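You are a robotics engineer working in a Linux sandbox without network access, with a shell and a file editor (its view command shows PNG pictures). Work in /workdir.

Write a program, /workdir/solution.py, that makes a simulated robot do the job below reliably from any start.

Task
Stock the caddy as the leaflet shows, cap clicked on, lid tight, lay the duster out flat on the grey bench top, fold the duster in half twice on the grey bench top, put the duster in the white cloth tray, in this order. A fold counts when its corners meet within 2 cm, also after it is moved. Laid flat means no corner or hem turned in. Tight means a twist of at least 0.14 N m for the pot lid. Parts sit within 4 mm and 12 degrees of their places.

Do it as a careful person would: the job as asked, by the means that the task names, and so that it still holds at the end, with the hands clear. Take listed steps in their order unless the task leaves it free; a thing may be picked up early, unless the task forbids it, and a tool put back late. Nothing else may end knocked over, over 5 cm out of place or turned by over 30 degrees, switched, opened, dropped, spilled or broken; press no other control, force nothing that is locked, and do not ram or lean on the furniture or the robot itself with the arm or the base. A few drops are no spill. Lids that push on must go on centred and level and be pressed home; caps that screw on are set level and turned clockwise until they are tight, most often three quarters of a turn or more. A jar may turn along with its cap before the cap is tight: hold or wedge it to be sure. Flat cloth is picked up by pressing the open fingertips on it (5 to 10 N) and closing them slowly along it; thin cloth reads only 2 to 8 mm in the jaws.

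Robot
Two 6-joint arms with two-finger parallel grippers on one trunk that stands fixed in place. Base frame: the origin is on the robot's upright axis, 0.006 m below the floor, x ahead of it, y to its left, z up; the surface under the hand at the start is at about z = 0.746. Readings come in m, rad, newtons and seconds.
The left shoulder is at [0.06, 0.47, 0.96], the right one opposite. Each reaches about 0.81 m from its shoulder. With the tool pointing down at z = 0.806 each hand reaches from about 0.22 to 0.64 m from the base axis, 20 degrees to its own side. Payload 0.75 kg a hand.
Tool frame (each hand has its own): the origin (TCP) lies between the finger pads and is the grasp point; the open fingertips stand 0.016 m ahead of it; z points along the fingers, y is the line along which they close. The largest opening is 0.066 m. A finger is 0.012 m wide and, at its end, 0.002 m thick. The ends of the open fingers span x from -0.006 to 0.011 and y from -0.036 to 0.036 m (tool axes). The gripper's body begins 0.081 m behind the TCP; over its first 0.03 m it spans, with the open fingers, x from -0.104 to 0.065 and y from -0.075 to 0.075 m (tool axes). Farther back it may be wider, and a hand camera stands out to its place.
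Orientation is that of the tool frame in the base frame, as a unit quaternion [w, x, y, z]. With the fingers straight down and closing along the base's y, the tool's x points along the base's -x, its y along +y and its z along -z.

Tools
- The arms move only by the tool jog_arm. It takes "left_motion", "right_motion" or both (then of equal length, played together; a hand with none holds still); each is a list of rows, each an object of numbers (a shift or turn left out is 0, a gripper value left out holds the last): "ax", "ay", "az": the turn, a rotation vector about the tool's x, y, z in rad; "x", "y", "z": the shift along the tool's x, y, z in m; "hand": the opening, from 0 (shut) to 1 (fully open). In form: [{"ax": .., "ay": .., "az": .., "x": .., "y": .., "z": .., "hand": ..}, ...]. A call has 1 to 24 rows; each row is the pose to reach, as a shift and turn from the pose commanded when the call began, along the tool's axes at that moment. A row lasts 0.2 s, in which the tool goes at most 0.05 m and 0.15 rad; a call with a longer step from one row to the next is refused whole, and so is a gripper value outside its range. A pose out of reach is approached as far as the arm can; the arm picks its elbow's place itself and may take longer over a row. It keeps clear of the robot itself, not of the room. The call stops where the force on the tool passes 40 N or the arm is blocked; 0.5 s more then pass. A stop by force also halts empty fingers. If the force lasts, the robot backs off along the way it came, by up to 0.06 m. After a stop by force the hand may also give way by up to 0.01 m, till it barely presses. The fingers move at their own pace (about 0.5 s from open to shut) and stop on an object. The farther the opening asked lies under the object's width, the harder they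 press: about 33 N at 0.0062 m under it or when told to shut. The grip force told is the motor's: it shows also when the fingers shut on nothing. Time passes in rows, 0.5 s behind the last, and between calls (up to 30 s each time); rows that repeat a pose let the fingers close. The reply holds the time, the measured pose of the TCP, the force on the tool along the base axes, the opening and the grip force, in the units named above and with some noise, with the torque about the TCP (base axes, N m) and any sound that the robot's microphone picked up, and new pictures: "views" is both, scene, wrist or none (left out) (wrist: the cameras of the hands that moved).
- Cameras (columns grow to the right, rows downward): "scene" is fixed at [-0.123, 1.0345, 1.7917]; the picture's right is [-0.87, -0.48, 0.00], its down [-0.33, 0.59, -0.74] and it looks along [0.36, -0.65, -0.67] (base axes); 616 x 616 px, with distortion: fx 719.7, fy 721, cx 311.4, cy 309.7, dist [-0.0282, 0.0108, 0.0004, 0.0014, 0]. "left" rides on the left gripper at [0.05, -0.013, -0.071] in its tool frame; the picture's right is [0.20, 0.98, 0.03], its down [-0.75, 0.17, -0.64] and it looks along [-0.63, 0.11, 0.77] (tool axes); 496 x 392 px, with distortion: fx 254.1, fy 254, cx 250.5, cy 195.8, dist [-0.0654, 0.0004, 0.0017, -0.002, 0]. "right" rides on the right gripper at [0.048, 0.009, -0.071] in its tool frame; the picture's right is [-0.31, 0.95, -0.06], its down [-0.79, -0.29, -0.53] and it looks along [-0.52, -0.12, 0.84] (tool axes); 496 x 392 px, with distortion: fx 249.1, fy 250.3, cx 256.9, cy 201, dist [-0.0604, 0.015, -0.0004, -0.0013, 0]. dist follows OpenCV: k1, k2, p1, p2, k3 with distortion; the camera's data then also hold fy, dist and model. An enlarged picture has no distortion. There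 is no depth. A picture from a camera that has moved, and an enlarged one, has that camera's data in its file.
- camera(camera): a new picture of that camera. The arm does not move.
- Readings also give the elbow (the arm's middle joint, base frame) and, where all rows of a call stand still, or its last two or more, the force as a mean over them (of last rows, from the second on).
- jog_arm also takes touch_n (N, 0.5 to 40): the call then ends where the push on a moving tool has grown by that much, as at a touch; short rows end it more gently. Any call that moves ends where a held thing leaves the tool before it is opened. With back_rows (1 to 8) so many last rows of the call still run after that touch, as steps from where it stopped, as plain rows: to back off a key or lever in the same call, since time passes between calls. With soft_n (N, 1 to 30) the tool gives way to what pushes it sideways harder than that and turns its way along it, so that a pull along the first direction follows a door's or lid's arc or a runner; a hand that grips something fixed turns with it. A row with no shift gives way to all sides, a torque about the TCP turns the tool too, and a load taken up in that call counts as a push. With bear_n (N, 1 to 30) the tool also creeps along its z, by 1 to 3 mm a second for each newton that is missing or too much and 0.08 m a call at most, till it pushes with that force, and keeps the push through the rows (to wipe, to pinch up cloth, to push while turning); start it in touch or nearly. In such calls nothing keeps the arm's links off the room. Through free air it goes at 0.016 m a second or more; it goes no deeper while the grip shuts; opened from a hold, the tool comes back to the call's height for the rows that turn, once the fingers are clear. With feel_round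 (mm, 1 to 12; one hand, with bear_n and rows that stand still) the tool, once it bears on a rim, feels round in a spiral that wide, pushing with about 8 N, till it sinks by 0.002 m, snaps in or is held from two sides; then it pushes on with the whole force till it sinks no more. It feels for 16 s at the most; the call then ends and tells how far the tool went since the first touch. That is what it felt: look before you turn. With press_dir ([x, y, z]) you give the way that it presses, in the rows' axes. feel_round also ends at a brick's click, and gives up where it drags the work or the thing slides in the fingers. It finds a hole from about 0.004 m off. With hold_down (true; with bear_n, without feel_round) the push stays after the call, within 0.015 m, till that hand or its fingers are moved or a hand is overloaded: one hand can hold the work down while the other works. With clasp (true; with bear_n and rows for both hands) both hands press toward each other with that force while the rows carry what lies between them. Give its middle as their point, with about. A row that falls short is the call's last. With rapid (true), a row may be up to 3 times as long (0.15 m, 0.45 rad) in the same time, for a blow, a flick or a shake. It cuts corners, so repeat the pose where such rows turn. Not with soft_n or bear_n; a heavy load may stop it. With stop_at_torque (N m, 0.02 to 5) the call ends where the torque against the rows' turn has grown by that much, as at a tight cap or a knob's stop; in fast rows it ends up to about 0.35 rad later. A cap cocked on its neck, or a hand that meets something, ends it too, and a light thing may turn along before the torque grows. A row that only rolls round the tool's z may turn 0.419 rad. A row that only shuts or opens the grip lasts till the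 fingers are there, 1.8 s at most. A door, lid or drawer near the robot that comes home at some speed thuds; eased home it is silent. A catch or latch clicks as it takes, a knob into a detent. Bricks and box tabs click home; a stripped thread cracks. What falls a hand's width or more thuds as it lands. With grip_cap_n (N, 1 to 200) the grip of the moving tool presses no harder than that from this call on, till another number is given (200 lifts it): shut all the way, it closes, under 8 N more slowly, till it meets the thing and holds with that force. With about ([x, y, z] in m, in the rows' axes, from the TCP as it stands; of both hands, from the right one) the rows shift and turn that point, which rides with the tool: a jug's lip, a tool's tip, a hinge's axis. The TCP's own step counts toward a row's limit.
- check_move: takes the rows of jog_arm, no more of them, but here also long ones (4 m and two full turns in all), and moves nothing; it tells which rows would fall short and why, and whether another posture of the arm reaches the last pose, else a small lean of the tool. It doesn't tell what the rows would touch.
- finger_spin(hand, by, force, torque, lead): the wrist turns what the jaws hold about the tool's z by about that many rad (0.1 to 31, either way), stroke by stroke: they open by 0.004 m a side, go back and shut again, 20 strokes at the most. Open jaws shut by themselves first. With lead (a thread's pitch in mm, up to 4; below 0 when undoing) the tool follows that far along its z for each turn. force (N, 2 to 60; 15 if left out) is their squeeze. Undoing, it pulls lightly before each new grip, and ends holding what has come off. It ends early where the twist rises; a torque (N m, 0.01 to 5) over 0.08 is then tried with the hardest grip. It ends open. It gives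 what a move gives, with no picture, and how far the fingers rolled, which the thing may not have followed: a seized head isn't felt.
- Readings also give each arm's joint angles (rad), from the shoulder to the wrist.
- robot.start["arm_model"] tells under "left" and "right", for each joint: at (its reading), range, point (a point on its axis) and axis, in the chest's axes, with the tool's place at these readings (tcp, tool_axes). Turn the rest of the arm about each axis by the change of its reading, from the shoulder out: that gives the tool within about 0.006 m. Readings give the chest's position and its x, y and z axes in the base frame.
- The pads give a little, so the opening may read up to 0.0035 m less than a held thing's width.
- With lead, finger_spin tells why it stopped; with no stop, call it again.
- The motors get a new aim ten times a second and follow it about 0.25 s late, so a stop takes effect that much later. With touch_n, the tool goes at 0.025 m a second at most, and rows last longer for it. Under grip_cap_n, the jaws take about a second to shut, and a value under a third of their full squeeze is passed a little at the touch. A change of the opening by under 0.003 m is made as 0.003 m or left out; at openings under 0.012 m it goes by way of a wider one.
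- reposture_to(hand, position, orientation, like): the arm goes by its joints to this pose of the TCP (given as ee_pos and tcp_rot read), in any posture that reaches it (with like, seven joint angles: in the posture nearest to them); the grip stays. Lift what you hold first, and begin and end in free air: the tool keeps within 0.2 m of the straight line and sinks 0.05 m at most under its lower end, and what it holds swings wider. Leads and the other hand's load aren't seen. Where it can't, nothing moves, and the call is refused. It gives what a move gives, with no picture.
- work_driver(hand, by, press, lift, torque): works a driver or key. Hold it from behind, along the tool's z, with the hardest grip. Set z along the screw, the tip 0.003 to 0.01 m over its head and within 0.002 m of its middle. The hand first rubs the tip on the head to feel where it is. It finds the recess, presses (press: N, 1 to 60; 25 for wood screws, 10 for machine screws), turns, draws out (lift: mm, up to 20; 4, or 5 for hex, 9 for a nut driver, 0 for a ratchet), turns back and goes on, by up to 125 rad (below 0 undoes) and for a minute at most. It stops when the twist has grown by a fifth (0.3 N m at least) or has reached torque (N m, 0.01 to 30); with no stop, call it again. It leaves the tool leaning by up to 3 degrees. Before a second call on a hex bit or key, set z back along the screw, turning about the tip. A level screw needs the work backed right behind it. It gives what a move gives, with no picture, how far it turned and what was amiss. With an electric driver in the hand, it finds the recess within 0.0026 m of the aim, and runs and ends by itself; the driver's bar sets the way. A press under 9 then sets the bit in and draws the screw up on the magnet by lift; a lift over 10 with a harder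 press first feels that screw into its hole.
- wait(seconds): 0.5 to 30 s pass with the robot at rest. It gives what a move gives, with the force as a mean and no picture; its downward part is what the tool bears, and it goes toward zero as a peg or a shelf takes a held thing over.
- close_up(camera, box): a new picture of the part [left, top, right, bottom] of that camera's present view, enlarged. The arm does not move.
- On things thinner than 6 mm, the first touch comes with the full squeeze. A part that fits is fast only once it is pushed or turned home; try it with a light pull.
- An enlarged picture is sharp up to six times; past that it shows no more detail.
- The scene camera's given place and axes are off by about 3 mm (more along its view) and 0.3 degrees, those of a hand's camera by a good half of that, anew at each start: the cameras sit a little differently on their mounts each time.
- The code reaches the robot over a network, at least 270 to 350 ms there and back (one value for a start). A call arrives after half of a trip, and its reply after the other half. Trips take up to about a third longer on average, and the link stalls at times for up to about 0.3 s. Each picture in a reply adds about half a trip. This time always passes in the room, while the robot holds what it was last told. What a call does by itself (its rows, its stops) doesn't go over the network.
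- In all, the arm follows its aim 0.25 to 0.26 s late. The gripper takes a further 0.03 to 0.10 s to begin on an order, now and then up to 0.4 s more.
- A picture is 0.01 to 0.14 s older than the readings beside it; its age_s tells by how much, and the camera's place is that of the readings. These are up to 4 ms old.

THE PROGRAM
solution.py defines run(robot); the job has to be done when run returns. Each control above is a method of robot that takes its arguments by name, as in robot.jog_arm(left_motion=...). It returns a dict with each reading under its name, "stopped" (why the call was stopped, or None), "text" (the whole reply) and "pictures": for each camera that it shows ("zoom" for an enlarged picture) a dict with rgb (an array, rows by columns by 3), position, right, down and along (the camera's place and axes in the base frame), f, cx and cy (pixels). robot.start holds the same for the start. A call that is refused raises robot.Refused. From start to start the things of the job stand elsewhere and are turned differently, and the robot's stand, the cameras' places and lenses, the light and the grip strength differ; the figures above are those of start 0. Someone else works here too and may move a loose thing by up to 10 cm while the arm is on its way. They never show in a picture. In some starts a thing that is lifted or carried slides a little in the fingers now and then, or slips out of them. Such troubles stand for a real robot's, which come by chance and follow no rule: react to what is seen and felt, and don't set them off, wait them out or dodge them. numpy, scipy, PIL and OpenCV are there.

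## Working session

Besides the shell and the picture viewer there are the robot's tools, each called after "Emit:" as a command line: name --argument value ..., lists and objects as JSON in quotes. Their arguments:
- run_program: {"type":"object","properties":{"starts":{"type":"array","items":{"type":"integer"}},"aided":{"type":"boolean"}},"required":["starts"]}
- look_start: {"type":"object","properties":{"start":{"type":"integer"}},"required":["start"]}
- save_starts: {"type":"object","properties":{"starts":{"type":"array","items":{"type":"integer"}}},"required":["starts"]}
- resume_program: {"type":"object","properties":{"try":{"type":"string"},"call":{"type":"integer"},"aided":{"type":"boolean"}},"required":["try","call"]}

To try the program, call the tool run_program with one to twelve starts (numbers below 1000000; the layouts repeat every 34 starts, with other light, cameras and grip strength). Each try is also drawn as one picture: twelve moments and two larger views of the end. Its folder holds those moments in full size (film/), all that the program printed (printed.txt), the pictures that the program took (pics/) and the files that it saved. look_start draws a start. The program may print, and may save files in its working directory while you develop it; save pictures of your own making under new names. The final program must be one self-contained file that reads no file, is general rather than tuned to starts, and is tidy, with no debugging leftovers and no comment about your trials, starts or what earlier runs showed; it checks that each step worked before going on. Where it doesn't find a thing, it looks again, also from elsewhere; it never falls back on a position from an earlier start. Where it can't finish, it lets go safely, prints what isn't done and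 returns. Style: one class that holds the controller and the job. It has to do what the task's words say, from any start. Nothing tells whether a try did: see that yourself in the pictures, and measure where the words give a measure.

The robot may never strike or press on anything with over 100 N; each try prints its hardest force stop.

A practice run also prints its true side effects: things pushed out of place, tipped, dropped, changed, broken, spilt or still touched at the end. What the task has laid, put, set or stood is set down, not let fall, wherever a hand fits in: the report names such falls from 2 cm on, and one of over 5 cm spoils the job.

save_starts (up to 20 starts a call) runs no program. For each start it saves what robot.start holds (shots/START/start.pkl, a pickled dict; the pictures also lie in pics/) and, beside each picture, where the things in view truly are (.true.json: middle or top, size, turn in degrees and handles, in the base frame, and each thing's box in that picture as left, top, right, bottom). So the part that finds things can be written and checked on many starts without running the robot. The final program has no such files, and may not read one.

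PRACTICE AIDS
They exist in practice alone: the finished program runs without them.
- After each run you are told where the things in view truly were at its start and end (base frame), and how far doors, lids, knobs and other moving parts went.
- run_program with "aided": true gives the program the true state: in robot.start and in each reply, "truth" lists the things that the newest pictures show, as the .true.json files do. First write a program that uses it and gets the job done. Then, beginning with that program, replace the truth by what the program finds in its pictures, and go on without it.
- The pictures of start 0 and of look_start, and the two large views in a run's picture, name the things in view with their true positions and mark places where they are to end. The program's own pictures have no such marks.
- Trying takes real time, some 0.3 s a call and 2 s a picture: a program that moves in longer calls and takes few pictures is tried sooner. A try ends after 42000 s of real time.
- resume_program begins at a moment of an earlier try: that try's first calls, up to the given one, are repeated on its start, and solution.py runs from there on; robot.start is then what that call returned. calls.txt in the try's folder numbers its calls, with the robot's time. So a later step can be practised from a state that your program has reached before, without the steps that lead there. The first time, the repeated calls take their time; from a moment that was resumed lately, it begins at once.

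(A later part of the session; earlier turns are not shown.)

```bash
cd /workdir && sed -n 1,420p src/70_cloth.py
```

```text
    # ------------------------------------------------------------ room for the duster

    def towed(self, name, shift):
        """Where the caddy comes to stand when it is towed by the can or the pot's lid; it swings in behind them."""
        hitch, caddy = self.seat(name)[:3, 3], self.place["caddy"]
        swerve = wrap(bearing(shift) - bearing(hitch - caddy[:3, 3])) * (1 - np.exp(-length(shift) / 0.14))
        return shifted(hinge(about_z(swerve), hitch) @ caddy, shift)

    def towing(self, name, shift):
        """How to tow the caddy by the can or the pot's lid: (tool pose, opening) or None."""
        hand, here, skip = self.stocker, self.place["caddy"], (name, SEATS[name][0])
        holds = [self.best_hold(hand, (name, grip_of(TOW_AT[name], lean)), skip) for lean in LEANS]
        self.move_caddy(self.towed(name, shift))
        options = [(ease + later - 0.5 * np.arccos(-tool[2, 2]), tool, width) for ease, tool, width in filter(None, holds)
                   for later in [self.ease(hand, shifted(tool, shift), width, skip)] if later is not None
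                   and joint_room(self.posture(hand, shifted(tool, shift + TOW_LAG * unit(shift)))) > -0.06
                   and np.abs(self.posture(hand, tool) - self.posture(hand, shifted(tool, shift))).max() < 1.3]
        self.move_caddy(here)
        return max(options, key=lambda option: option[0])[1:] if options else None

    def tow_caddy(self, name, shift, tool, width):
        hand, before = self.stocker, self.seat(name)[:3, 3]
        self.travel(hand, self.posture(hand, shifted(tool, 0.085 * UP)), width)
        self.track_caddy(self.look(hand, self.caddy_corners()))
        tool = shifted(tool, self.seat(name)[:3, 3] - before)
        self.approach(hand, tool, (0.01, 0.0))
        self.close_on(hand, name, self.seat(name))
        self.held[hand] = None
        self.lost["caddy"] = self.place["caddy"][:3, 3]
        self.slide(hand, shifted(tool, shift + TOW_LAG * unit(shift)), 0.01, touching=True)
        self.note('towed', name, shift, (self.tool(hand) - shifted(tool, shift))[:3, 3] * 1000, self.force(hand))  #D
        self.move_caddy(self.towed(name, shift))
        self.slide(hand, self.tool(hand), touching=True)
        self.set_jaws(hand, width)
        self.slide(hand, shifted(self.tool(hand), 0.09 * UP))
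        self.refind_caddy()
        del self.lost["caddy"]
        self.note('   now', self.place["caddy"][:3, 3], [(n, self.true(n)['centre'][2], self.true(n)['tilt'], self.true(n)['yaw']) for n in ('can', 'oil', 'cap', 'lid', 'pot', 'caddy') if self.true(n)])  #D

    def tows(self):
        """The tows that keep the caddy on the bench and clear of the other things: (part to hold, shift)."""
        for name, way in itertools.product(TOW_AT, np.arange(-5, 6) * 0.15):
            for far in np.arange(0.04, 0.33, 0.03):
                shift = far * np.sign(HOLES[SEATS[name][0]][0]) * heading(bearing(self.place["caddy"][:, 0]) + way)
                edge = even_ring(self.caddy_corners(self.towed(name, shift))[:4], 0.02)
                if self.bench_margin(edge).min() < 0.03 or any(distance_to(thing, self.place[thing], edge).min() < 0.03
                                                               for thing in {"leaflet", "tray", "rest"} & set(self.place)):
                    break
                yield name, shift

    def choose_site(self, tows):
        """Choose where the duster is to lie flat; gives the tow that makes room for it there, or None."""
        shapes = DUSTER_SIZE, DUSTER_SIZE[[1, 0, 2]], 0.4 * DUSTER_SIZE
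        ring = np.vstack([even_ring(box_corners(size)[:4], 0.0447) + 0.02 * (size[0] > size[1]) * EX for size in shapes])
        sites = np.array([pose(about_z(yaw), spot) for yaw in np.arange(-3, 4) * 0.1
                          for spot in level_grid(np.array([0.44, -0.02, self.level]), 0.15, 0.015).reshape(-1, 3)
                          if abs(spot[0] - 0.44) < 0.07])
        rims = ring @ sites[:, :3, :3].transpose(0, 2, 1) + sites[:, None, :3, 3]

        def room(name, frame, enough):
            gaps = distance_to(name, frame, rims.reshape(-1, 3) + 0.003 * UP).reshape(len(sites), -1)
            return -np.maximum(enough - gaps.min(1), 0) ** 2

        reach = np.max([length(flat(sites[:, :3, 3] + sites[:, :3, :3] @ [0.11, -0.145 * SENSE[hand], 0] - SHOULDER[hand]))
                        for hand in HANDS], 0)
        merit = (sum(room(name, self.place[name], 0.07) for name in ("tray", "rest", "leaflet") if name in self.place)
                 - 2 * np.maximum(0.035 - self.bench_margin(rims).min(1), 0) ** 2 - 0.5 * np.maximum(reach - 0.58, 0) ** 2
                 - 3 * np.maximum(0.265 - rims[..., 0].min(1), 0) ** 2)
        options = []
        for name, shift in [("can", np.zeros(3)), *tows]:
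            caddy = self.towed(name, shift)
            total = merit + 0.6 * room("caddy", caddy, 0.12)
            cost = 0.0006 * shift.any() + 0.003 * length(shift) + 0.001 * length(caddy[:3, 0] - self.place["caddy"][:3, 0])
            options.append((total.max() - cost, name, shift, sites[total.argmax()]))
        for score, name, shift, self.site in sorted(options, key=lambda option: -option[0]):
            self.note('site', score * 1e3, shift, self.site[:3, 3], bearing(self.site[:, 0]))  #D
            if not shift.any():
                return None
            towing = self.towing(name, shift)
            if towing:
                return name, shift, *towing

    def clear_site(self):
        """Choose where the duster is to be spread, and draw the caddy aside while it is in the way."""
        self.park(self.caddy_corners())
        self.find_tray()
        if self.caddy_home is None:
            self.caddy_home = self.place["caddy"]
        for left in range(3, -1, -1):
            tow = self.choose_site(self.tows() if left else ())
            if not tow:
                return
            self.tow_caddy(*tow)

    def return_caddy(self):
        """Draw the caddy back to where it stood."""
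        def astray(frame):
            return length(self.caddy_corners(frame) - self.caddy_corners(self.caddy_home)).mean()

        for _ in range(3):
            tows = sorted((tow for tow in self.tows() if astray(self.towed(*tow)) < astray(self.place["caddy"]) - 0.02),
                          key=lambda tow: astray(self.towed(*tow)))
            tow = next(((*tow, *towing) for tow in tows[:20] for towing in [self.towing(*tow)] if towing), None)
            if tow:
                self.tow_caddy(*tow)

    # ------------------------------------------------------------ handling cloth

    def cloth_chart(self, views, grid):
        """For places on the bench: 1 where the duster shows, -1 where a view shows bare ground, else 0."""
        cloth, bare = 0.0, 0.0
        for view in views:
            share, (_, saturation, value) = tint(view, "cloth").copy(), cv2.split(view["hsv"])
            for name in {"rest", "oil", "rod", "brush"} & set(self.place):
                hull = cv2.convexHull(project(view, self.extent(name, margin=0.004)).clip(-9999, 9999).astype(np.int32))
                cv2.fillConvexPoly(share, hull * (np.abs(hull).max() < 9999), 0)
            pixels, printed = project(view, grid), self.on_leaflet(view, grid.reshape(-1, 3)).reshape(grid.shape[:-1])
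            cloth = np.maximum(cloth, sample(share, pixels) * ~printed)
            bare = np.maximum(bare, sample(cv2.erode(ramp(value, 0.64, 0.76) * ramp(saturation, 0.28, 0.18), np.ones((3, 3))), pixels))
        return cloth * (1 - bare) - bare

    def see_duster(self):
        """The duster's rim on the bench, as both hands' cameras see it from above; each sees what the other's fingers hide."""
        for half in (0.3, 0.45, 0.45, 0.3):
            centre, goals = flat(self.place["duster"][:3, 3]) + self.level * UP, {}
            for hand, aside in zip(HANDS, centre + [(-0.135, 0.1, 0.0), (0.015, -0.1, 0.0)]):
                q = self.outlook(hand, aside, 0.4, SENSE[hand] * np.pi / 2 - bearing(aside - SHOULDER[hand]))
                goals[hand] = self.resting_posture(hand) if q is None else q
            self.go(goals, dict.fromkeys(HANDS, OPENING))
            views, grid = [self.look(hand) for hand in HANDS], level_grid(centre, half, 0.0015)
            rim = rim_of(np.maximum(self.cloth_chart(views, grid + 0.002 * UP), 0), grid)
            if rim is not None:
                self.place["duster"] = pose(self.place["duster"][:3, :3], (rim.min(0) + rim.max(0)) / 2)
                if length(self.place["duster"][:3, 3] - centre) < 0.08:
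                    self.cloth_note(views, rim)  #D
                    return rim
        raise RuntimeError("the duster was not found")

    def tips(self, hand):
        """The pose of the fingertips."""
        return self.tool(hand) @ pose(np.eye(3), TIPS)

    def next_posture(self, hand, tips, last):
        """The posture a step from the last that has the fingertips at a pose, turned from it as little as the joints allow."""
        def misfit(q):
            return six_of(inverse(tips) @ self.tool(hand, q) @ pose(np.eye(3), TIPS)) * np.repeat([1.0, 100.0], 3)

        q, last = self.posture(hand, tips @ pose(np.eye(3), -TIPS)), np.clip(last, *SWEEP_RANGE)
        low, high = np.clip([last - 0.3, last + 0.3], *SWEEP_RANGE)
        return q if ((low < q) & (q < high)).all() else least_squares(misfit, last, bounds=(low, high), ftol=1e-4).x

    def joint_rows(self, rows):
        """The joint paths that take the fingertips through rows of stances."""
        paths = {hand: [] for hand in rows[0]}
        for stances, (hand, path) in itertools.product(rows, paths.items()):
            path.append(self.next_posture(hand, stances[hand], [self.q[hand], *path][-1]))
        return paths

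    def sweep_rows(self, stops, step):
        """The stances, row by row, that take the fingertips of one or both hands in step through some poses."""
        stops = [{hand: self.tips(hand) for hand in stops[0]}, *stops]
        moves = np.array([[six_of(inverse(a[hand]) @ b[hand]) for hand in a] for a, b in zip(stops, stops[1:])])
        rows = np.r_[0, np.cumsum(np.maximum(length(moves[..., :3]) / 0.12, length(moves[..., 3:]) / step).max(1) + 1e-6)]
        parts = np.interp(self.eased(rows[-1]) * rows[-1], rows, range(len(rows)))
        return [{hand: between(stops[i][hand], stops[i + 1][hand], part - i) for hand in stops[0]}
                for part in parts for i in [min(int(part), len(moves) - 1)]]

    def sweep(self, stops, step=0.02, widths=None, touching=True):
        self.follow(self.joint_rows(self.sweep_rows(stops, step)), widths, touching)

    def stances(self, hand, spot, ways, moves=()):
        """Poses of fingertips that stand level round a spot, close along one of some ways and can make some moves.

        Gives (merit, the pose and those that it moves to), the best first.
        """
        options = []
        for way, flip, lean in itertools.product(np.atleast_2d(ways), (-1, 1), np.arange(-6, 7) * 0.14):
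            path = [move @ pose(pointing_down(bearing(way) + flip * np.pi / 2, lean), spot) for move in (np.eye(4), *moves)]
            tools = [tips @ pose(np.eye(3), -TIPS) for tips in path]
            eases = list(itertools.takewhile(lambda ease: ease is not None, (self.ease(hand, tool, 0.05, ()) for tool in tools)))
            if len(eases) == len(tools) and np.abs(np.diff([self.posture(hand, tool) for tool in tools], axis=0)).max(initial=0) < 2.6:
                options.append((np.mean(eases) - 0.6 * abs(lean) - 0.3 * SENSE[hand] * path[0][1, 0], path))
        return sorted(options, key=lambda option: -option[0])

    def postures(self, stances):
        return {hand: self.posture(hand, tips @ pose(np.eye(3), -TIPS)) for hand, tips in stances.items()}

    def pair_up(self, options):
        """The best stances of both hands that keep them apart: (merit, poses) or None."""
        for pair in sorted(itertools.product(*options.values()), key=lambda pair: -pair[0][0] - pair[1][0])[:400]:
            stops = [dict(zip(options, stop)) for stop in zip(pair[0][1], pair[1][1])]
            if all(self.hand_gap(self.postures(stop)) > 0.025 for stop in stops):
                return pair[0][0] + pair[1][0], stops[0]
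        return None

    def press(self, rows, widths, force):
        """Take the fingertips through rows of stances and openings while they bear on the bench."""
        aims = {hand: self.lead(hand, path) + [self.strain(hand, q, force * ramp(i, -1, 1)) for i, q in enumerate(path)]
                for hand, path in self.joint_rows(rows).items()}
        self.play(aims, dict.fromkeys(aims, widths))

    def stroke(self, stances, widths, force, outward=None):
        """Move the fingertips along the cloth: both alike, or the outward one while the other stays."""
        self.press([self.raised(stances, 0.0, outward, width / 2) for width in widths], widths, force)

    def holds_cloth(self, hand):
        return 0.0008 < self.width(hand) < 0.02

    def check_hold(self, hands):
        if not all(map(self.holds_cloth, hands)):
            raise RuntimeError("the duster slipped out of the fingers")

    @staticmethod
    def raised(stances, height, moves=None, part=1.0):
        return {hand: shifted(tips, height * UP + part * (moves or {}).get(hand, 0.0)) for hand, tips in stances.items()}

    def hover_over(self, stances, width, beside=False):
        """Go to some poses of the fingertips; a hand that goes alone sends the other away, unless it is to work beside it."""
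        goals = {hand: self.posture(hand, self.within_reach(hand, tips[:3, :3], tips[:3, 3])) for hand, tips in stances.items()}
        if len(goals) == 1 and not beside:
            return self.travel(*goals.popitem(), width)
        self.go(goals, dict.fromkeys(goals, width))

    def take_aim(self, stances, rim):
        """Come over some stances and correct them by how each hand's own camera sees the duster's rim."""
        self.hover_over(self.raised(stances, 0.03, {hand: tips[:3, 2] for hand, tips in stances.items()}, -0.1), OPENING)
        edges, aimed = [(rim[::2] + 0.002 * UP, unit(np.roll(rim, -3, 0) - np.roll(rim, 3, 0))[::2], "cloth")], {}
        for hand, tips in stances.items():
            view = self.look(hand)
            frame = fit_pose([view], lambda eye: edges, np.eye(4), [0, 0, 0, 0.004, 0.004, 0], (0.016, 0.012, 0.008))[0]
            grid = level_grid(tips[:3, 3], 0.012, 0.003)
            self.note('aim', hand, frame[:2, 3] * 1000, sample(tint(view, "cloth"), project(view, grid)).mean()); self.draw(view, lambda eye: edges, frame, 'aim')  #D
            if sample(tint(view, "cloth"), project(view, grid)).mean() < 0.3:
                raise RuntimeError("the duster is not where it was")
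            aimed[hand] = frame @ tips
        return aimed

    def touch_down(self, stances, width, height=0.016):
        self.sweep([self.raised(stances, height)], 0.025, dict.fromkeys(stances, width), False)
        self.sweep([self.raised(stances, 0.002)], 0.008)

    def gather(self, stances, width, force, outward=None):
        """Shut the fingertips along the cloth: from both sides, or from outward to a finger that stays."""
        widths = np.r_[width, np.linspace(width, 0, 8)]
        self.stroke(stances, widths, force, outward)
        if max(map(self.width, stances)) > 0.012:
            self.press([stances] * 2, 0.0, force)
        self.press([self.raised(stances, 0.004)] * 2, 0.0, 0.0)
        for hand in stances: self.note('pinch', hand, width, force, self.width(hand), self.force(hand), (self.tips(hand) - stances[hand])[:3, 3] * 1000, stances[hand][:2, 3] * 1000, 'lean', np.arccos(-stances[hand][2, 2]))  #D

    def pinch(self, stances, width, force, outward):
        """Take hold of flat cloth; a hand that stays empty tries again, wider and harder."""
        empty = stances
        for more, tilt in ((0.0, 0.0), (2.0, 0.035), (4.0, -0.07)):
            empty = {hand: tips @ pose(turn(tilt * EX), 0) for hand, tips in empty.items()}
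            self.touch_down(self.raised(empty, 0.0, outward, width / 2), width)
            self.gather(empty, width, force + more, outward)
            empty = {hand: tips for hand, tips in empty.items() if not self.holds_cloth(hand)}
            if not empty:
                break
            self.stroke(empty, np.linspace(0, width, 5), 2.0, outward)
            width = min(width + 0.006, OPENING)
        self.check_hold(stances)

    def rub(self, stances, frame, goal, width, force):
        """Draw and turn the fingertips, and the cloth under them, along the bench as a frame goes to a goal."""
        step = six_of(inverse(frame) @ goal)
        parts = np.r_[0, 0, self.eased(max(length(step[3:]) / 0.014, length(step[:3]) / 0.09))]
        self.touch_down(stances, width)
        self.press([{hand: between(frame, goal, part) @ inverse(frame) @ tips for hand, tips in stances.items()}
                    for part in parts], width, force)
        self.sweep([self.raised({hand: self.tips(hand) for hand in stances}, 0.07)], touching=False)

    # ------------------------------------------------------------ spreading

    def site_corner(self, hand, side, inset=0.0):
        """A corner of the site: side is -1 for the near edge and 1 for the far one."""
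        return carry(self.site, (DUSTER_SIZE / 2 - inset) * [side, -SENSE[hand], 0])

    def loose_side(self):
        """The side of the site where the duster has been stretched least."""
        return -self.hem[2] if self.hem else -1

    def draw_corner(self, rim, jobs, pinned=False):
        """Of some jobs, each a point of the rim and a goal, do the longest: slide that corner of the duster there.

        If it is to be pinned, the other hand holds its far end down meanwhile.
        """
        options = []
        for (index, goal), hand in itertools.product(jobs, HANDS):
            inward = unit(rim[index - 15] + rim[(index + 15) % len(rim)] - 2 * rim[index])
            spot = rim[index] + 0.014 * inward
            options += [(merit + 10 * length(goal - spot) - 0.5 * abs(path[0][:3, 1] @ inward), hand, path[0], goal - spot)
                        for merit, path in self.stances(hand, spot, ANY_WAY, [pose(np.eye(3), part * (goal - spot)) for part in (0.5, 1.0)])
                        if not pinned or SENSE[hand] * (spot - rim.mean(0))[1] < 0]
        if not options:
            raise RuntimeError("the duster is out of reach")
        _, hand, tips, move = max(options, key=lambda option: option[0])
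        self.note('PULL', hand, tips[:2, 3], move[:2], pinned)  #D
        self.pulls += 1
        self.take_aim({hand: tips}, rim)
        self.place["duster"] = shifted(self.place["duster"], move / 2)
        end = rim[(rim @ move).argmin()]
        pair = pinned and self.pair_up({hand: [(0.0, [tips])], OTHER[hand]: self.stances(
            OTHER[hand], end + 0.02 * unit(rim.mean(0) - end), ANY_WAY)})
        if pair:
            pin = {OTHER[hand]: pair[1][OTHER[hand]]}
            self.hover_over(self.raised(pair[1], 0.07), 0.012)
            self.touch_down(pair[1], 0.012)
            self.press([pin] * 3, 0.012, 7.0)
        self.rub({hand: tips}, tips, shifted(tips, move), 0.012, 3.0)
        if pair:
            self.sweep([self.raised(pin, 0.07)], touching=False)

    def pull_out(self, rim):
        """Draw an end of a heap's loose side toward its corner of the site, and farther if the heap has not opened."""
        inset = 0.035 - 0.02 * np.clip(self.pulls - 1, 0, 2) * EY
        side = self.loose_side() * (-1) ** (self.pulls // 4)
        self.draw_corner(rim, [((rim @ self.site[:3, :3] @ [side, -0.6 * SENSE[hand], 0]).argmax(), self.site_corner(hand, side, inset))
                               for hand in HANDS], self.pulls > 2 and ring_area(rim) < 0.6 * DUSTER_AREA)

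    @staticmethod
    def corner_hold(hand, tips, outward, way, hanging, twist=0.0):
        """The orientation of a hand that has pinched a corner along its diagonal, as the duster lies (0) or hangs (1).

        The hem leads along a way.  A twist above zero tightens the hem, one below zero the duster's side.
        """
        aside = -SENSE[hand] * np.sign(way[0]) * np.cross(UP, way)
        diagonal = unit((1 - twist) * way + (1 + twist) * aside)
        return (turn((hanging * np.pi / 2 + max(twist, 0.0)) * np.cross(way, UP))
                @ turn(hanging * np.pi / 2 * np.cross(UP, diagonal)) @ swing(outward, diagonal) @ tips[:3, :3])

    def hems(self, rim, widths):
        """Pairs of corners that may end a hem of one of some widths, the likeliest first.

        A heap is best taken by its near side, and a duster that has been spread by its best hem, if it can be
        the one that hung lowest.  The more pulls have been in vain, the less is asked of a pair, and chance
        keeps a vain choice from lasting.
        """
        options, spread = [], 1.0 if self.hangs else ramp(ring_area(rim) / DUSTER_AREA, 0.62, 0.8)
        vain = max(self.pulls - (1 if self.hangs else 3), 0) * (len(widths) > 1)
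        for first, second in itertools.permutations(rim_corners(rim), 2):
            apart, inward = length(second[0] - first[0]), unit(np.cross(UP, second[0] - first[0]))
            ahead = inward @ self.site[:3, 0]
            beyond = -((rim - first[0]) @ inward).min()
            bent = length(np.linspace(first[0], second[0], 20)[:, None] - rim).min(1).mean()
            as_hem = (first[3] + second[3] + 1.5 * np.exp(-((apart + 0.005 - widths) / 0.022) ** 2).max() - 60 * bent
                      - 0.25 * ahead * self.loose_side() + 0.3 * (1 if apart > 0.31 else min(ahead, 0))
                      + self.random.normal(0, min(0.08 * self.hangs, 0.6) * (len(widths) > 1)))
            score = spread * as_hem + (1 - spread) * (2 * ahead + 1.5 * ramp(apart, 0.22, 0.27) - 1) - 25 * beyond
            if (widths.min() - 0.045 - 0.03 * min(vain, 2) < apart < 0.37 + 0.05 * vain and beyond < 0.06 + 0.02 * vain
                    and score > 0.9 - 0.2 * self.pulls - vain):
                options.append((score, first, second))
                self.note('hem', score, first[0][:2], first[3], second[0][:2], second[3])  #D
        return [option[1:] for option in sorted(options, key=lambda option: -option[0])]

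    def hem_grips(self, rim, first, second):
        """How to take a hem by its corners: stances, the ways to the tips and the side of the site for it; or None."""
        inward, options, outward = unit(np.cross(UP, second[0] - first[0])), {}, {}
        side, apart = 1 if inward @ self.site[:3, 0] < -0.5 else -1, length(first[0] - second[0])
        for hand, (tip, hem, flank, square) in zip(HANDS[::-side], [(first[0], first[2], first[1], first[3]), second]):
            if square < 0.4:
                hem, flank = unit(first[0] + second[0] - 2 * tip), inward
            spots = tip + 0.02 * hem + 0.016 * flank + np.outer(np.arange(0, 0.02, 0.002), hem + flank)
            outward[hand] = -unit(hem + flank)
            spot = spots[np.minimum(ring_depth(rim, spots), 0.012).argmax()] - 0.027 * outward[hand]
            goal = carry(self.hem_line(side, DUSTER_SIZE[int(apart < 0.31)]), [-0.015 * side, -SENSE[hand] * (apart / 2 - 0.03), 0])
            options[hand] = self.stances(hand, spot, outward[hand], [pose(np.eye(3), 0.027 * outward[hand])] + [
                shifted(hinge(self.corner_hold(hand, np.eye(4), outward[hand], side * self.site[:3, 0], hanging), spot),
                        goal - spot + hanging * 0.2 * (UP - side * self.site[:3, 0])) for hanging in (1, 0)])
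        pair = self.pair_up(options)
        self.note('grips', side, first[0][:2], second[0][:2], [len(s) for s in options.values()], bool(pair))  #D
        return pair and (pair[1], outward, side)

    def reach_hem(self, rim, widths):
        """How to take the best hem in reach; or None, after a pull that brings one into reach or into sight."""
        hems = self.hems(rim, widths)[:3]
        for corners in hems:
            grips = self.hem_grips(rim, *corners)
            if grips:
                return grips
        for near, far in (sorted((corner[0] for corner in corners), key=lambda tip: tip[0]) for corners in hems):
            if far[0] - near[0] > 0.15 and self.pulls < 2:
                return self.draw_corner(rim, [(length(rim - near).argmin(), near + 0.075 * unit((rim.mean(0) - near) * EY))])
        return self.pull_out(rim)

    def span(self):
        return length(self.tips("left")[:3, 3] - self.tips("right")[:3, 3])

    def hem_poses(self, line, span, back, height, hanging, twist=0.0):
        """The poses of fingertips that hold a hem so far back from a frame's y axis, where it is to lie, and so high."""
        poses, (stances, outward, side) = {}, self.hem
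        for hand in HANDS:
            spot = carry(line, [-side * (HEM_INSET + back), -SENSE[hand] * span / 2, height])
            for part in np.linspace(hanging, 0, 8):
                poses[hand] = pose(self.corner_hold(hand, stances[hand], outward[hand], side * line[:3, 0], part, twist), spot)
                q = self.posture(hand, self.within_reach(hand, poses[hand][:3, :3], spot))
                if (self.clearance(hand, q, 0.0, ("duster", "bench")) > 0.012
                        and carry(self.tool(hand, q), hand_points(0.0))[:, 2].min() > self.level + min(0.015, height - 0.01)):
                    break
            if part < hanging: self.note('   less hanging', hand, back, height, hanging, part)  #D
        return poses

    def hem_line(self, side, depth=DUSTER_SIZE[0]):
        """Where on a side of the site the held hem is to lie when so much cloth hangs from it."""
        spare = (depth - DUSTER_SIZE[0]) / 2
        return self.site @ pose(np.eye(3), [side * (DUSTER_SIZE[0] + spare - 0.024) / 2 - 0.012 + (side > 0) * 1.2 * spare,
                                            np.clip(-self.site[1, 3], -abs(spare), abs(spare)), 0])

    def hang(self, rim, stances, outward, side):
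        """Lift the duster by two corners and stretch the hem between them; gives the span of the hands."""
        self.hem = stances, outward, side
        self.pinch(self.take_aim(stances, rim), 0.036, 4.5, {hand: 1.5 * way for hand, way in outward.items()})
        self.snap('pinched', self.place["duster"][:3, 3], (0.3, 0.36, 0.02))  #D
        span, widest = np.clip(self.span() - 0.015, 0.18, 0.27), max(self.span() - 0.01, 0.31)
        reached, line = 0.0, self.hem_line(side)
        self.place["duster"] = self.site
        lifted, aloft = self.raised(stances, 0.08), self.hem_poses(line, span, 0.16, 0.36, 1, -0.15)
        midway = {hand: pose(between(lifted[hand], aloft[hand], 0.6)[:3, :3], (lifted[hand] + aloft[hand])[:3, 3] / 2) for hand in HANDS}
```

```bash
cd /workdir && sed -n 420,800p src/70_cloth.py
```

```text
        midway = {hand: pose(between(lifted[hand], aloft[hand], 0.6)[:3, :3], (lifted[hand] + aloft[hand])[:3, 3] / 2) for hand in HANDS}
        apart = (midway["right"] - midway["left"])[:3, 3]
        midway = self.raised(midway, 0.06, {hand: SENSE[hand] * unit(apart) for hand in HANDS}, (span - length(apart)) / 2)
        try:
            self.sweep([lifted, midway, aloft], 0.025)
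        except RuntimeError:
            if self.tips("left")[2, 3] < midway["left"][2, 3]:
                self.sweep([lifted, self.raised(stances, 0.01)])
            raise
        while span < widest and self.span() > reached + 0.008:
            self.check_hold(HANDS)
            span, reached = min(span + 0.015, widest), self.span()
            self.sweep([self.hem_poses(line, span, 0.16, 0.36, 1, -0.15)])
            self.note('   span', span, self.span(), self.force('left'), self.force('right'))  #D
        self.snap('hanging', self.site[:3, 3], (0.2, 0.4, 0.38))  #D
        self.check_hold(HANDS)
        return self.span()

    def fling(self, line, span, depth, swing_path):
        """Swing the hanging duster, so that its lower hem lands on the far side of the site from a line, its edge leading."""
        rows = [self.hem_poses(line, span, depth - 0.024 + lead, depth + rise, 1, -0.15) for lead, rise in swing_path]
        self.sweep(rows[:1], 0.02)
        self.follow(self.joint_rows(rows[1:]), touching=True, rapid=True)
        self.snap('flung', self.site[:3, 3], (0.36, 0.4, 0.1))  #D

    def lay_hem(self, line, span, stops):
        """Bring the held hem by way of some stops down to a line, its corners trailing outward, and stroke them out."""
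        self.sweep([*(self.hem_poses(line, span, *stop) for stop in [*stops, (0.002, 0.028, 0.1, 0.25)]),
                    self.hem_poses(line, span - 0.02, 0.005, 0.01, 0, 0.15), self.hem_poses(line, span, 0.0, 0.004, 0)], 0.012)
        self.snap('down', line[:3, 3], (0.3, span + 0.1, 0.02))  #D
        ends, side = self.hem_poses(line, span, 0.0, 0.0, 0), self.hem[2]
        ways = {hand: unit(side * line[:3, 0] - SENSE[hand] * line[:3, 1]) for hand in HANDS}
        self.stroke(ends, np.r_[0, np.linspace(0, 0.042, 7), 0.042], 3.0, ways)
        self.sweep([self.raised(ends, 0.07, ways, 0.021)], touching=False)

    def shed_duster(self):
        """Part the hands, and lay down what they still hold of the duster, drawing it toward the site's near corners."""
        if self.hand_gap({}) < 0.02:
            way = unit(flat(np.subtract(*(carry(self.tool(hand), -0.1 * UP) for hand in HANDS))))
            self.sweep([{hand: shifted(self.tips(hand), 0.01 * UP - 0.025 * SENSE[hand] * way) for hand in HANDS}])
        holds = {hand: self.tips(hand) for hand in HANDS if self.holds_cloth(hand)}
        if any(tips[2, 3] > self.level + 0.07 for tips in holds.values()):
            stops = [{hand: pose(swing(tips[:3, 2], -UP) @ tips[:3, :3], self.site_corner(hand, side, 0.085) + way)
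                      for hand, tips in holds.items()} for side, way in ((1, 0.25 * UP), (-1, 0.015 * UP - 0.04 * EX))]
            for hand in set(HANDS) - set(holds):
                self.go({hand: self.resting_posture(hand, away_from=carry(self.site, box_corners((0.3, 0.3, 0.3))))}, {})
            self.sweep(stops, 0.025)

    def spread(self, rim, widths):
        """Hang the duster by a hem and draw it over the site; a heap with no hem is pulled wider."""
        grips = self.reach_hem(rim, widths) if self.hangs or self.pulls > 1 else self.pull_out(rim)
        if not grips:
            return
        self.folds, self.hangs, self.pulls = 0, self.hangs + 1, 0
        span = self.hang(rim, *grips)
        depth = DUSTER_SIZE[int(span < 0.26)]
        line = self.hem_line(grips[2], depth)
        self.note('LAY', depth, self.hangs % 2 == 0)  #D
        self.fling(line, span, depth, SWING if self.hangs % 2 else WHIP)
        self.lay_hem(line, span, LAYING)

    # ------------------------------------------------------------ folding

    @staticmethod
    def lies_square(rim, folds):
        """Whether a rim is that of the duster with so many folds, with no corner or side dented."""
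        box, (least, most, dent) = rim_box(rim), FOLDED[folds]
        sides = length(np.roll(box, -1, 0) - box).reshape(2, 2)
        return ((least < sides) & (sides < most)).all() and length(even_ring(box)[:, None] - rim).min(1).max() < dent

    @staticmethod
    def frame_of(rim, way):
        """The middle of an oblong rim, with x along the sides that are nearest to a way."""
        box = rim_box(rim)
        sides = np.roll(box, -1, 0) - box
        along = max(unit(sides - np.roll(sides, 2, 0)), key=lambda side: side @ way)
        return pose(about_z(bearing(along)), box.mean(0))

    def corners_of(self, rim, side):
        """The corners at the near (-1) or far (1) end of an oblong rim, as frames whose x leads away from the robot."""
        axes, box = self.frame_of(rim, EX)[:3, :3], rim_box(rim)
        return {hand: pose(axes, box[(box @ axes @ [side, -SENSE[hand], 0]).argmax()]) for hand in HANDS}

    def track(self, corners):
        """Where the duster's far corners have got to."""
        area = np.vstack([carry(corner, box_corners((0.24, 0.14, 0))) for corner in corners.values()])
        views, found = [self.look("scene", area), *map(self.look, HANDS)], {}
        for hand, corner in corners.items():
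            def pattern(x, y):
                out, far = np.maximum(x, -SENSE[hand] * y), np.maximum(np.abs(x), np.abs(y))
                return -np.clip(out / 0.001, -1, 1) * (np.abs(out) < 0.009) * (far < 0.045)

            grid = level_grid(carry(corner, 0.002 * UP), 0.09, 0.001)
            score, frame = match_pattern(self.cloth_chart(views, grid), grid, pattern, 0.05, bearing(corner[:, 0]) + np.arange(-3, 4) * 0.07,
                                         length(grid - corner[:3, 3]) < 0.04)[0]
            found[hand] = shifted(corner, flat((frame - corner)[:3, 3]) * (score > 0.7))
            self.note('cloth track', hand, score, frame[:2, 3] * 1000, (frame - corner)[:2, 3] * 1000, self.own())  #D
        return found

    def side_hold(self, hand, corner, stop, steeper):
        """The pose of fingertips at a stop beside a corner, if the hand points down by so much more."""
        (along, inward, height, width, slant, slope, angle), sense = stop, SENSE[hand]
        way = heading(sense * (np.pi / 2 - slant))
        rotation = (about_y(angle) @ turn(0.85 * np.cos(angle) * np.cross(UP, way))
                    @ np.column_stack([sense * np.cross(UP, way), sense * UP, way]))
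        rotation = turn((slope + steeper + np.arcsin(rotation[2, 2])) * unit(np.cross(UP, rotation[:, 2]))) @ rotation
        spot = [along, sense * (inward + 0.01 * steeper * ramp(angle, 0, 0.8)), height]
        tips = corner @ pose(rotation, spot) @ pose(np.eye(3), np.sign(np.cos(angle)) * sense * width / 2 * EY)
        overturned = wrap(self.postures({hand: tips})[hand][5] - 2.89)
        return tips @ pose(about_z(-sense * overturned * (0 < overturned < 1.2)), 0)

    def side_room(self, hand, corner, stop):
        """How much room a hand has at a stop beside a corner, and how much steeper it has to be for that."""
        options = []
        for steeper in np.arange(6) * 0.1:
            q = self.postures({hand: self.side_hold(hand, corner, stop, steeper)})[hand]
            options.append((min(self.clearance(hand, q, round(stop[3], 3), ("duster", "bench")), joint_room(q) + 0.12), steeper))
            if options[-1][0] > 0.012:
                break
        return max(options)

    def side_path(self, corners, stops):
        """The stances of hands that go through some stops beside their corners and keep clear of the other things."""
        paths = [[self.side_hold(hand, corner, stop, steeper) for stop, steeper in
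                  zip(stops, ndimage.maximum_filter1d([self.side_room(hand, corner, stop)[1] for stop in stops], 3))]
                 for hand, corner in corners.items()]
        return [dict(zip(corners, poses)) for poses in zip(*paths)]

    def side_stroke(self, corners, stops):
        """Open or shut the hands as they go through some stops."""
        stops = np.vstack([stops, stops[-1]])
        self.press(self.side_path(corners, stops), stops[:, 3], 0.0)

    def arc(self):
        """The stops of hands that turn the duster's near end over for its next fold."""
        half, slant = DUSTER_SIZE[self.folds] / 2, (0.05, -0.25)[self.folds]
        return np.array([(half - (half - END_INSET) * np.cos(angle), ENTRY[-1, 1],
                          0.003 + 0.002 * (1 + self.folds) * angle + (half - END_INSET) * (0.81 * sine + 0.2 * sine ** 4),
                          0.0, slant, 0.83 + (slant - 0.5) * sine ** 2, min(angle, (0.97, 0.9)[self.folds] * np.pi))
                         for angle in np.linspace(0, np.pi, 13) for sine in [np.sin(angle)]])

    def can_fold(self, corners, most=0.5):
        """Whether both hands have room to fold the duster by some near corners, being steeper by so much at most."""
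        return all(room > 0.004 and steeper <= most for stop in [*self.arc()[-1] + LEAVING[3:], *ENTRY, *self.arc()]
                   for hand, corner in corners.items() for room, steeper in [self.side_room(hand, corner, stop)])

    def folding_place(self, start):
        """The place nearest to a start where the once folded duster lies end on and leaves both hands room."""
        size, options = np.array([DUSTER_SIZE[1], DUSTER_SIZE[0] / 2, 0]), []
        for x, y, yaw in itertools.product(np.arange(0.405, 0.52, 0.015), np.arange(-7, 8) * 0.025, np.arange(-3, 4) * 0.15):
            frame = pose(about_z(yaw), [x, y, self.level])
            rim = carry(frame, even_ring(box_corners(size)[:4], 0.034))
            room = min(self.bench_margin(rim).min() + 0.012,
                       *(distance_to(name, place, rim).min() for name, place in self.place.items() if name != "duster"))
            reach = max(length(flat(carry(frame, size * [0.5, -0.5 * SENSE[hand], 0]) - SHOULDER[hand])) for hand in HANDS)
            if room > 0.006:
                options.append((5 * min(room, 0.03) - 3 * reach - length(frame[:3, 3] - start) - 0.1 * abs(yaw), frame))
        options.sort(key=lambda option: -option[0])
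        for (doubt, most), (_, frame) in itertools.product(((0.02, 0.15), (0.01, 0.35), (0.0, 0.5)), options[:150]):
            if self.can_fold({hand: frame @ pose(np.eye(3), (size / 2 + doubt * EY) * [-1, -SENSE[hand], 0]) for hand in HANDS}, most):
                self.note('folding place', most, frame[:2, 3], bearing(frame[:, 0]))  #D
                return frame
        raise RuntimeError("there is no room for the second fold")

    def swivel(self, rim, frame, goal):
        """Slide and turn the folded duster with both hands, so that a frame on it comes as far toward a goal as they allow."""
        for part, apart in itertools.product((1.0, 0.6, 0.3), (0.11, 0.09)):
            end = pose(between(frame, goal, part)[:3, :3], goal[:3, 3])
            moves, way = [between(frame, end, half) @ inverse(frame) for half in (0.5, 1.0)], np.sign(frame[1, 0] + goal[1, 0]) * EX
            pair = self.pair_up({hand: self.stances(hand, carry(frame, -apart * SENSE[hand] * way), ANY_WAY, moves) for hand in HANDS})
            if pair:
                self.note('SWIVEL', part, apart)  #D
                self.take_aim(pair[1], rim)
                self.place["duster"] = end
                return self.rub(pair[1], frame, end, 0.03, 3.0)
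        raise RuntimeError("the duster is out of reach")

    def raise_rucks(self, rim, corners):
        """Push up a ruck in each side of the duster; gives how each hand's own camera sees the duster shifted."""
        outward = {hand: -corner[:3, 0] for hand, corner in corners.items()}
        pair = self.pair_up({hand: self.stances(hand, carry(corner, [0.13, 0.014 * SENSE[hand], 0]), corner[:3, 0])
                             for hand, corner in corners.items()})
        if not pair:
            raise RuntimeError("the duster's sides are out of reach")
        stances, gap = self.take_aim(pair[1], rim), 0.036 - 0.005 * (self.pulls % 3)
        self.touch_down(self.raised(stances, 0.0, outward, OPENING / 2), OPENING)
        self.stroke(stances, np.r_[OPENING, OPENING, np.linspace(OPENING, gap, 6), gap], 4.5, outward)
        self.sweep([self.raised(stances, 0.06, outward, gap / 2)], 0.015, touching=False)
        return {hand: tips @ inverse(pair[1][hand]) for hand, tips in stances.items()}

    def take_sides(self, corners):
        """Put a finger under each ruck; then, while the other holds the duster, slide each hand to its corner and shut it.

        Gives the corners as they have come to lie and how far they stand out beyond the fingers.
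        """
        entry, shut, corners, ends = self.side_path(corners, ENTRY), self.arc()[0], dict(corners), {}
        holding = np.linspace(ENTRY[-2], shut + ENTRY[-2] - ENTRY[-1], 7)
        self.hover_over(entry[0], ENTRY[0, 3])
        self.sweep(entry[1:2], 0.012, touching=False)
        self.sweep(entry[2:-1], 0.007)
        self.side_stroke({"right": corners["right"]}, holding)
        for hand in HANDS:
            if hand == "right":
                self.side_stroke({hand: corners[hand]}, holding[::-1])
            for left in (2, 1, 0):
                self.sweep(self.side_path({hand: corners[hand]}, ENTRY[-1:]), 0.008)
                ends[hand] = self.overhang(hand, corners[hand])
                self.note('   slid', hand, ends[hand], self.own())  #D
                if ends[hand] < END_INSET + 0.008 or not left:
                    break
                corners[hand] = corners[hand] @ pose(np.eye(3), max(END_INSET - ends[hand], -0.02) * EX)
            self.side_stroke({hand: corners[hand]}, np.linspace(ENTRY[-1], shut, 8))
        return corners, ends

    def leave_sides(self, corners, stop):
        """Open the hands at a stop and draw them out to the sides."""
        self.side_stroke(corners, stop + LEAVING[:3])
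        self.sweep(self.side_path(corners, stop + LEAVING[3:]), 0.012, touching=False)

    def overhang(self, hand, corner):
        """How far the duster's end stands out beyond the finger that is under it near a corner."""
        finger = flat(carry(self.tips(hand), -SENSE[hand] * self.width(hand) / 2 * EY)) + (self.level + 0.005) * UP
        beyond = np.arange(0.08, 0.0, -0.001)
        grid = carry(pose(corner[:3, :3], finger), np.outer(np.arange(0, 0.022, 0.002), SENSE[hand] * EY) - beyond[:, None, None] * EX)
        covered = np.median(self.cloth_chart([self.look(hand)], grid), 1) > 0.3
        return beyond[covered.argmax()] if covered.any() else 0.0

    def fold(self, rim):
        """Take the duster's near end from both sides and turn it over onto the far end."""
        aims, arc = self.raise_rucks(rim, self.corners_of(rim, -1)), self.arc()
        self.pulls += 1
        near, ends = self.take_sides({hand: aims[hand] @ corner for hand, corner in self.corners_of(rim, -1).items()})
        self.peek('left')  #D
        for hand in HANDS: self.note('GRIP', hand, self.width(hand), ends[hand], self.in_tool(hand))  #D
        for done, lifted in ((0, 2), (2, 6)):
            self.sweep(self.side_path(near, arc[done + 1:lifted + 1]), 0.014)
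            if not all(map(self.holds_cloth, HANDS)):
                self.note('NO HOLD', lifted)  #D
                self.sweep(self.side_path(near, arc[lifted - 1::-1]), 0.014)
                return self.leave_sides(near, arc[0])
        far = {hand: aims[hand] @ corner @ pose(np.eye(3), -(arc[-1, 0] + ends[hand]) * EX)
               for hand, corner in self.track(self.corners_of(rim, 1)).items()}
        self.place["duster"] = between(*far.values(), 0.5) @ pose(about_z(-np.pi / (2 - self.folds)), 0.75 * DUSTER_SIZE[self.folds] * EX)
        self.folds, self.pulls = self.folds + 1, 0
        self.sweep(self.side_path(far, arc[7:]), 0.013)
        self.snap('down', self.place["duster"][:3, 3], (0.3, 0.38, 0.1)); self.note('steeper', [[round(self.side_room(h, far[h], s)[1] * 10) for s in arc] for h in HANDS])  #D
        self.leave_sides(far, arc[-1])

    def fold_duster(self):
        """Lay the duster out flat and fold it twice; each look at it tells what is to be done next."""
        for _ in range(30):
            rim = self.see_duster()
            self.mark('seen')  #D
            folds = next((folds for folds in range(self.folds + 1) if self.lies_square(rim, folds)), None)
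            if folds is None:
                self.spread(rim, DUSTER_SIZE[:2])
                continue
            self.folds, near = folds, self.corners_of(rim, -1)
            if folds == 2:
                return
            if (length((near["left"] - near["right"])[:, 3]) < 0.31) == folds and self.can_fold(near):
                self.fold(rim)
            elif folds:
                frame = self.frame_of(rim, self.place["duster"][:3, 0])
                self.swivel(rim, frame, self.folding_place(frame[:3, 3]))
            else:
                self.spread(rim, DUSTER_SIZE[1:2])
        raise RuntimeError("the duster is not folded")

    # ------------------------------------------------------------ putting away

    def find_tray(self):
        """Take the tray's place and turn from above."""
        if "tray" not in self.place:
            self.locate("tray")
        guess = self.place["tray"]
        hand, outline = self.nearer_hand(guess[:3, 3]), outline_of("tray")
        views = [self.look("scene", self.extent("tray", margin=0.1))]
        if self.hover(hand, guess[:3, 3], 0.42):
            views.append(self.look(hand))
        centres = level_grid(guess[:3, 3], 0.11, 0.008).reshape(-1, 3)
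        guesses = [frame @ pose(about_z(yaw), 0) for view in views for yaw in (0, np.pi / 2)
                   for _, frame in likely_poses(view, outline, centres, np.arange(0, np.pi, 0.08), 0.006)[:1]]
        score, frame = max((polish(views, outline, guess, [0, 0, 0.05, 0.008, 0.008, 0], 0 * UP) for guess in guesses),
                           key=lambda entry: entry[0])
        self.note('tray', score, self.miss('tray', frame), np.degrees(bearing(frame[:, 0])))  #D
        for view in views: self.draw(view, outline, frame, 'tray')  #D
        self.place["tray"] = frame

    def shove(self, rim, hand, goal):
        """Slide and turn the folded duster with one hand, as far toward a pose as the arm allows."""
        frame = self.frame_of(rim, self.place["duster"][:3, 0])
        step = six_of(inverse(frame) @ goal)
        for part in (1.0, 0.6, 0.3, 0.0):
            goal = frame @ nudge(step * [0, 0, part, 1, 1, 0])
            moves = [between(frame, goal, part) @ inverse(frame) for part in (0.5, 1.0)]
            for _, path in self.stances(hand, frame[:3, 3], ANY_WAY, moves):
                stances = {hand: path[0]}
                self.take_aim(stances, rim)
                self.place["duster"] = goal
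                return self.rub(stances, frame, goal, 0.06, 3.0)
        raise RuntimeError("the duster is out of reach")

    def towpath(self, nose, via):
        """The poses of the folded duster's nose as it is towed by way of a place into the middle of the tray."""
        middle = self.place["tray"][:3, 3]
        way = unit(middle - via)
        for _ in range(3):
            stops = np.array([nose[:3, 3], carry(nose, 0.04 * EX), via, middle + 0.07 * way + 0.008 * np.cross(UP, way)])
            gone = np.r_[0, np.cumsum(length(np.diff(stops, axis=0)))]
            spots = np.transpose([np.interp(np.linspace(0, gone[-1], 40), gone, column) for column in stops.T])
            poses = [nose]
            for spot in spots[1:]:
                way = unit(spot - carry(poses[-1], -0.09 * EX))
                poses.append(pose(about_z(bearing(way)), spot))
        return poses

    def tow_duster(self, rim, hand):
        """Take the folded duster by its last crease and draw it over the rim into the tray."""
        tray, frame = self.place["tray"], self.frame_of(rim, self.place["duster"][:3, 0])
        nose = frame @ pose(np.eye(3), (DUSTER_SIZE[1] / 4 - 0.036) * EX)
        vias = tray[:3, 3] + np.vstack([far * heading(np.arange(48) * np.pi / 24) for far in (0.06, 0.1, 0.15, 0.2)])
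        paths = [self.towpath(nose, via) for via in vias
                 if length(flat(via - SHOULDER[hand])) < 0.72 and unit(tray[:3, 3] - via) @ unit(via - nose[:3, 3]) > -0.2]
        heights = 0.008 + 0.04 * ramp(np.arange(40), -1, 4) * ramp(np.arange(40), 39, 34)
        for path in sorted(paths, key=lambda path: abs(path[-1][:3, 0] @ tray[:3, 1]) + 30 * length(path[20][:3, 3] - path[19][:3, 3])):
            moves = [shifted(stop, height * UP) @ inverse(nose) for stop, height in zip(path, heights)]
            options = self.stances(hand, nose[:3, 3], nose[:3, 0], [shifted(move, 0.005 * UP) for move in moves[3::4]])
            if options:
                break
        else:
            raise RuntimeError("the tray is out of reach")
        self.note('tow', path[-1][:3, 0] @ tray[:3, 1], [p[:2, 3] for p in path[::13]], 'lean', np.arccos(-options[0][1][0][2, 2]))  #D
        tips = shifted(self.take_aim({hand: options[0][1][0]}, rim)[hand], 0.005 * UP)
        self.pinch({hand: pose(turn(0.1 * nose[:3, 1]) @ tips[:3, :3], tips[:3, 3])}, 0.056, 3.0, {hand: 0.5 * nose[:3, 0]})
        self.snap('gripped', frame[:3, 3], (0.3, 0.2, 0.04))  #D
        self.place["duster"] = pose(path[-1][:3, :3], tray[:3, 3])
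        self.sweep([{hand: move @ tips} for move in moves], 0.016)
        self.play({hand: [self.aim[hand]] * 3}, {hand: 0.04})
        self.sweep([self.raised({hand: self.tips(hand)}, 0.08)], touching=False)

    def see_in_tray(self, hand):
        """The duster's rim as a hand's camera sees it from above, if its middle is in the tray."""
        middle = self.place["tray"][:3, 3] + TRAY_FLOOR * UP
        if not self.hover(hand, middle, 0.36):
            raise RuntimeError("the tray is out of reach")
        view, grid = self.look(hand), level_grid(middle + 0.008 * UP, 0.24, 0.0015)
        self.place["tray"] = polish([view], outline_of("tray"), self.place["tray"], [0, 0, 0.03, 0.004, 0.004, 0], 0 * UP)[1]
        rim = rim_of(np.maximum(self.cloth_chart([view], grid), 0), grid - 0.008 * UP)
        if rim is not None: self.cloth_note([view], rim)  #D
        return rim if rim is not None and length(rim.mean(0) - middle) < 0.08 else None

    def put_away(self):
        """Turn the folded duster's last crease toward the tray, tow it in and slide it clear of the walls."""
        self.find_tray()
        hand, tray = self.nearer_hand(self.place["tray"][:3, 3]), self.place["tray"]
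        start = carry(self.site, [-0.01, -0.06 * SENSE[hand], 0])
        entry = min(carry(tray, [0.12 * EX, -0.12 * EX]), key=lambda end: length(end - start))
        start = pose(about_z(bearing(entry - start)), start)
        for attempt in range(8):
            rim = self.see_in_tray(hand) if length(self.place["duster"][:3, 3] - tray[:3, 3]) < 0.1 else None
            if rim is not None:
                tray = self.place["tray"]
                self.note('in tray', outside_box(*carry(inverse(tray), rim).T[:2], TRAY_SIZE).max())  #D
                if outside_box(*carry(inverse(tray), rim).T[:2], TRAY_SIZE).max() < (0.0 if self.mishaps or attempt > 4 else -0.006):
                    return
                self.shove(rim, hand, tray @ pose(about_z(np.pi * (tray[:3, 0] @ self.place["duster"][:3, 0] < 0)), 0))
                continue
            rim = self.see_duster()
            miss = six_of(inverse(start) @ self.frame_of(rim, self.place["duster"][:3, 0]))
            if abs(miss[2]) < 0.3 and length(miss[3:]) < 0.04:
                self.tow_duster(rim, hand)
            else:
                self.shove(rim, hand, start)
        raise RuntimeError("the duster is not in the tray")
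```

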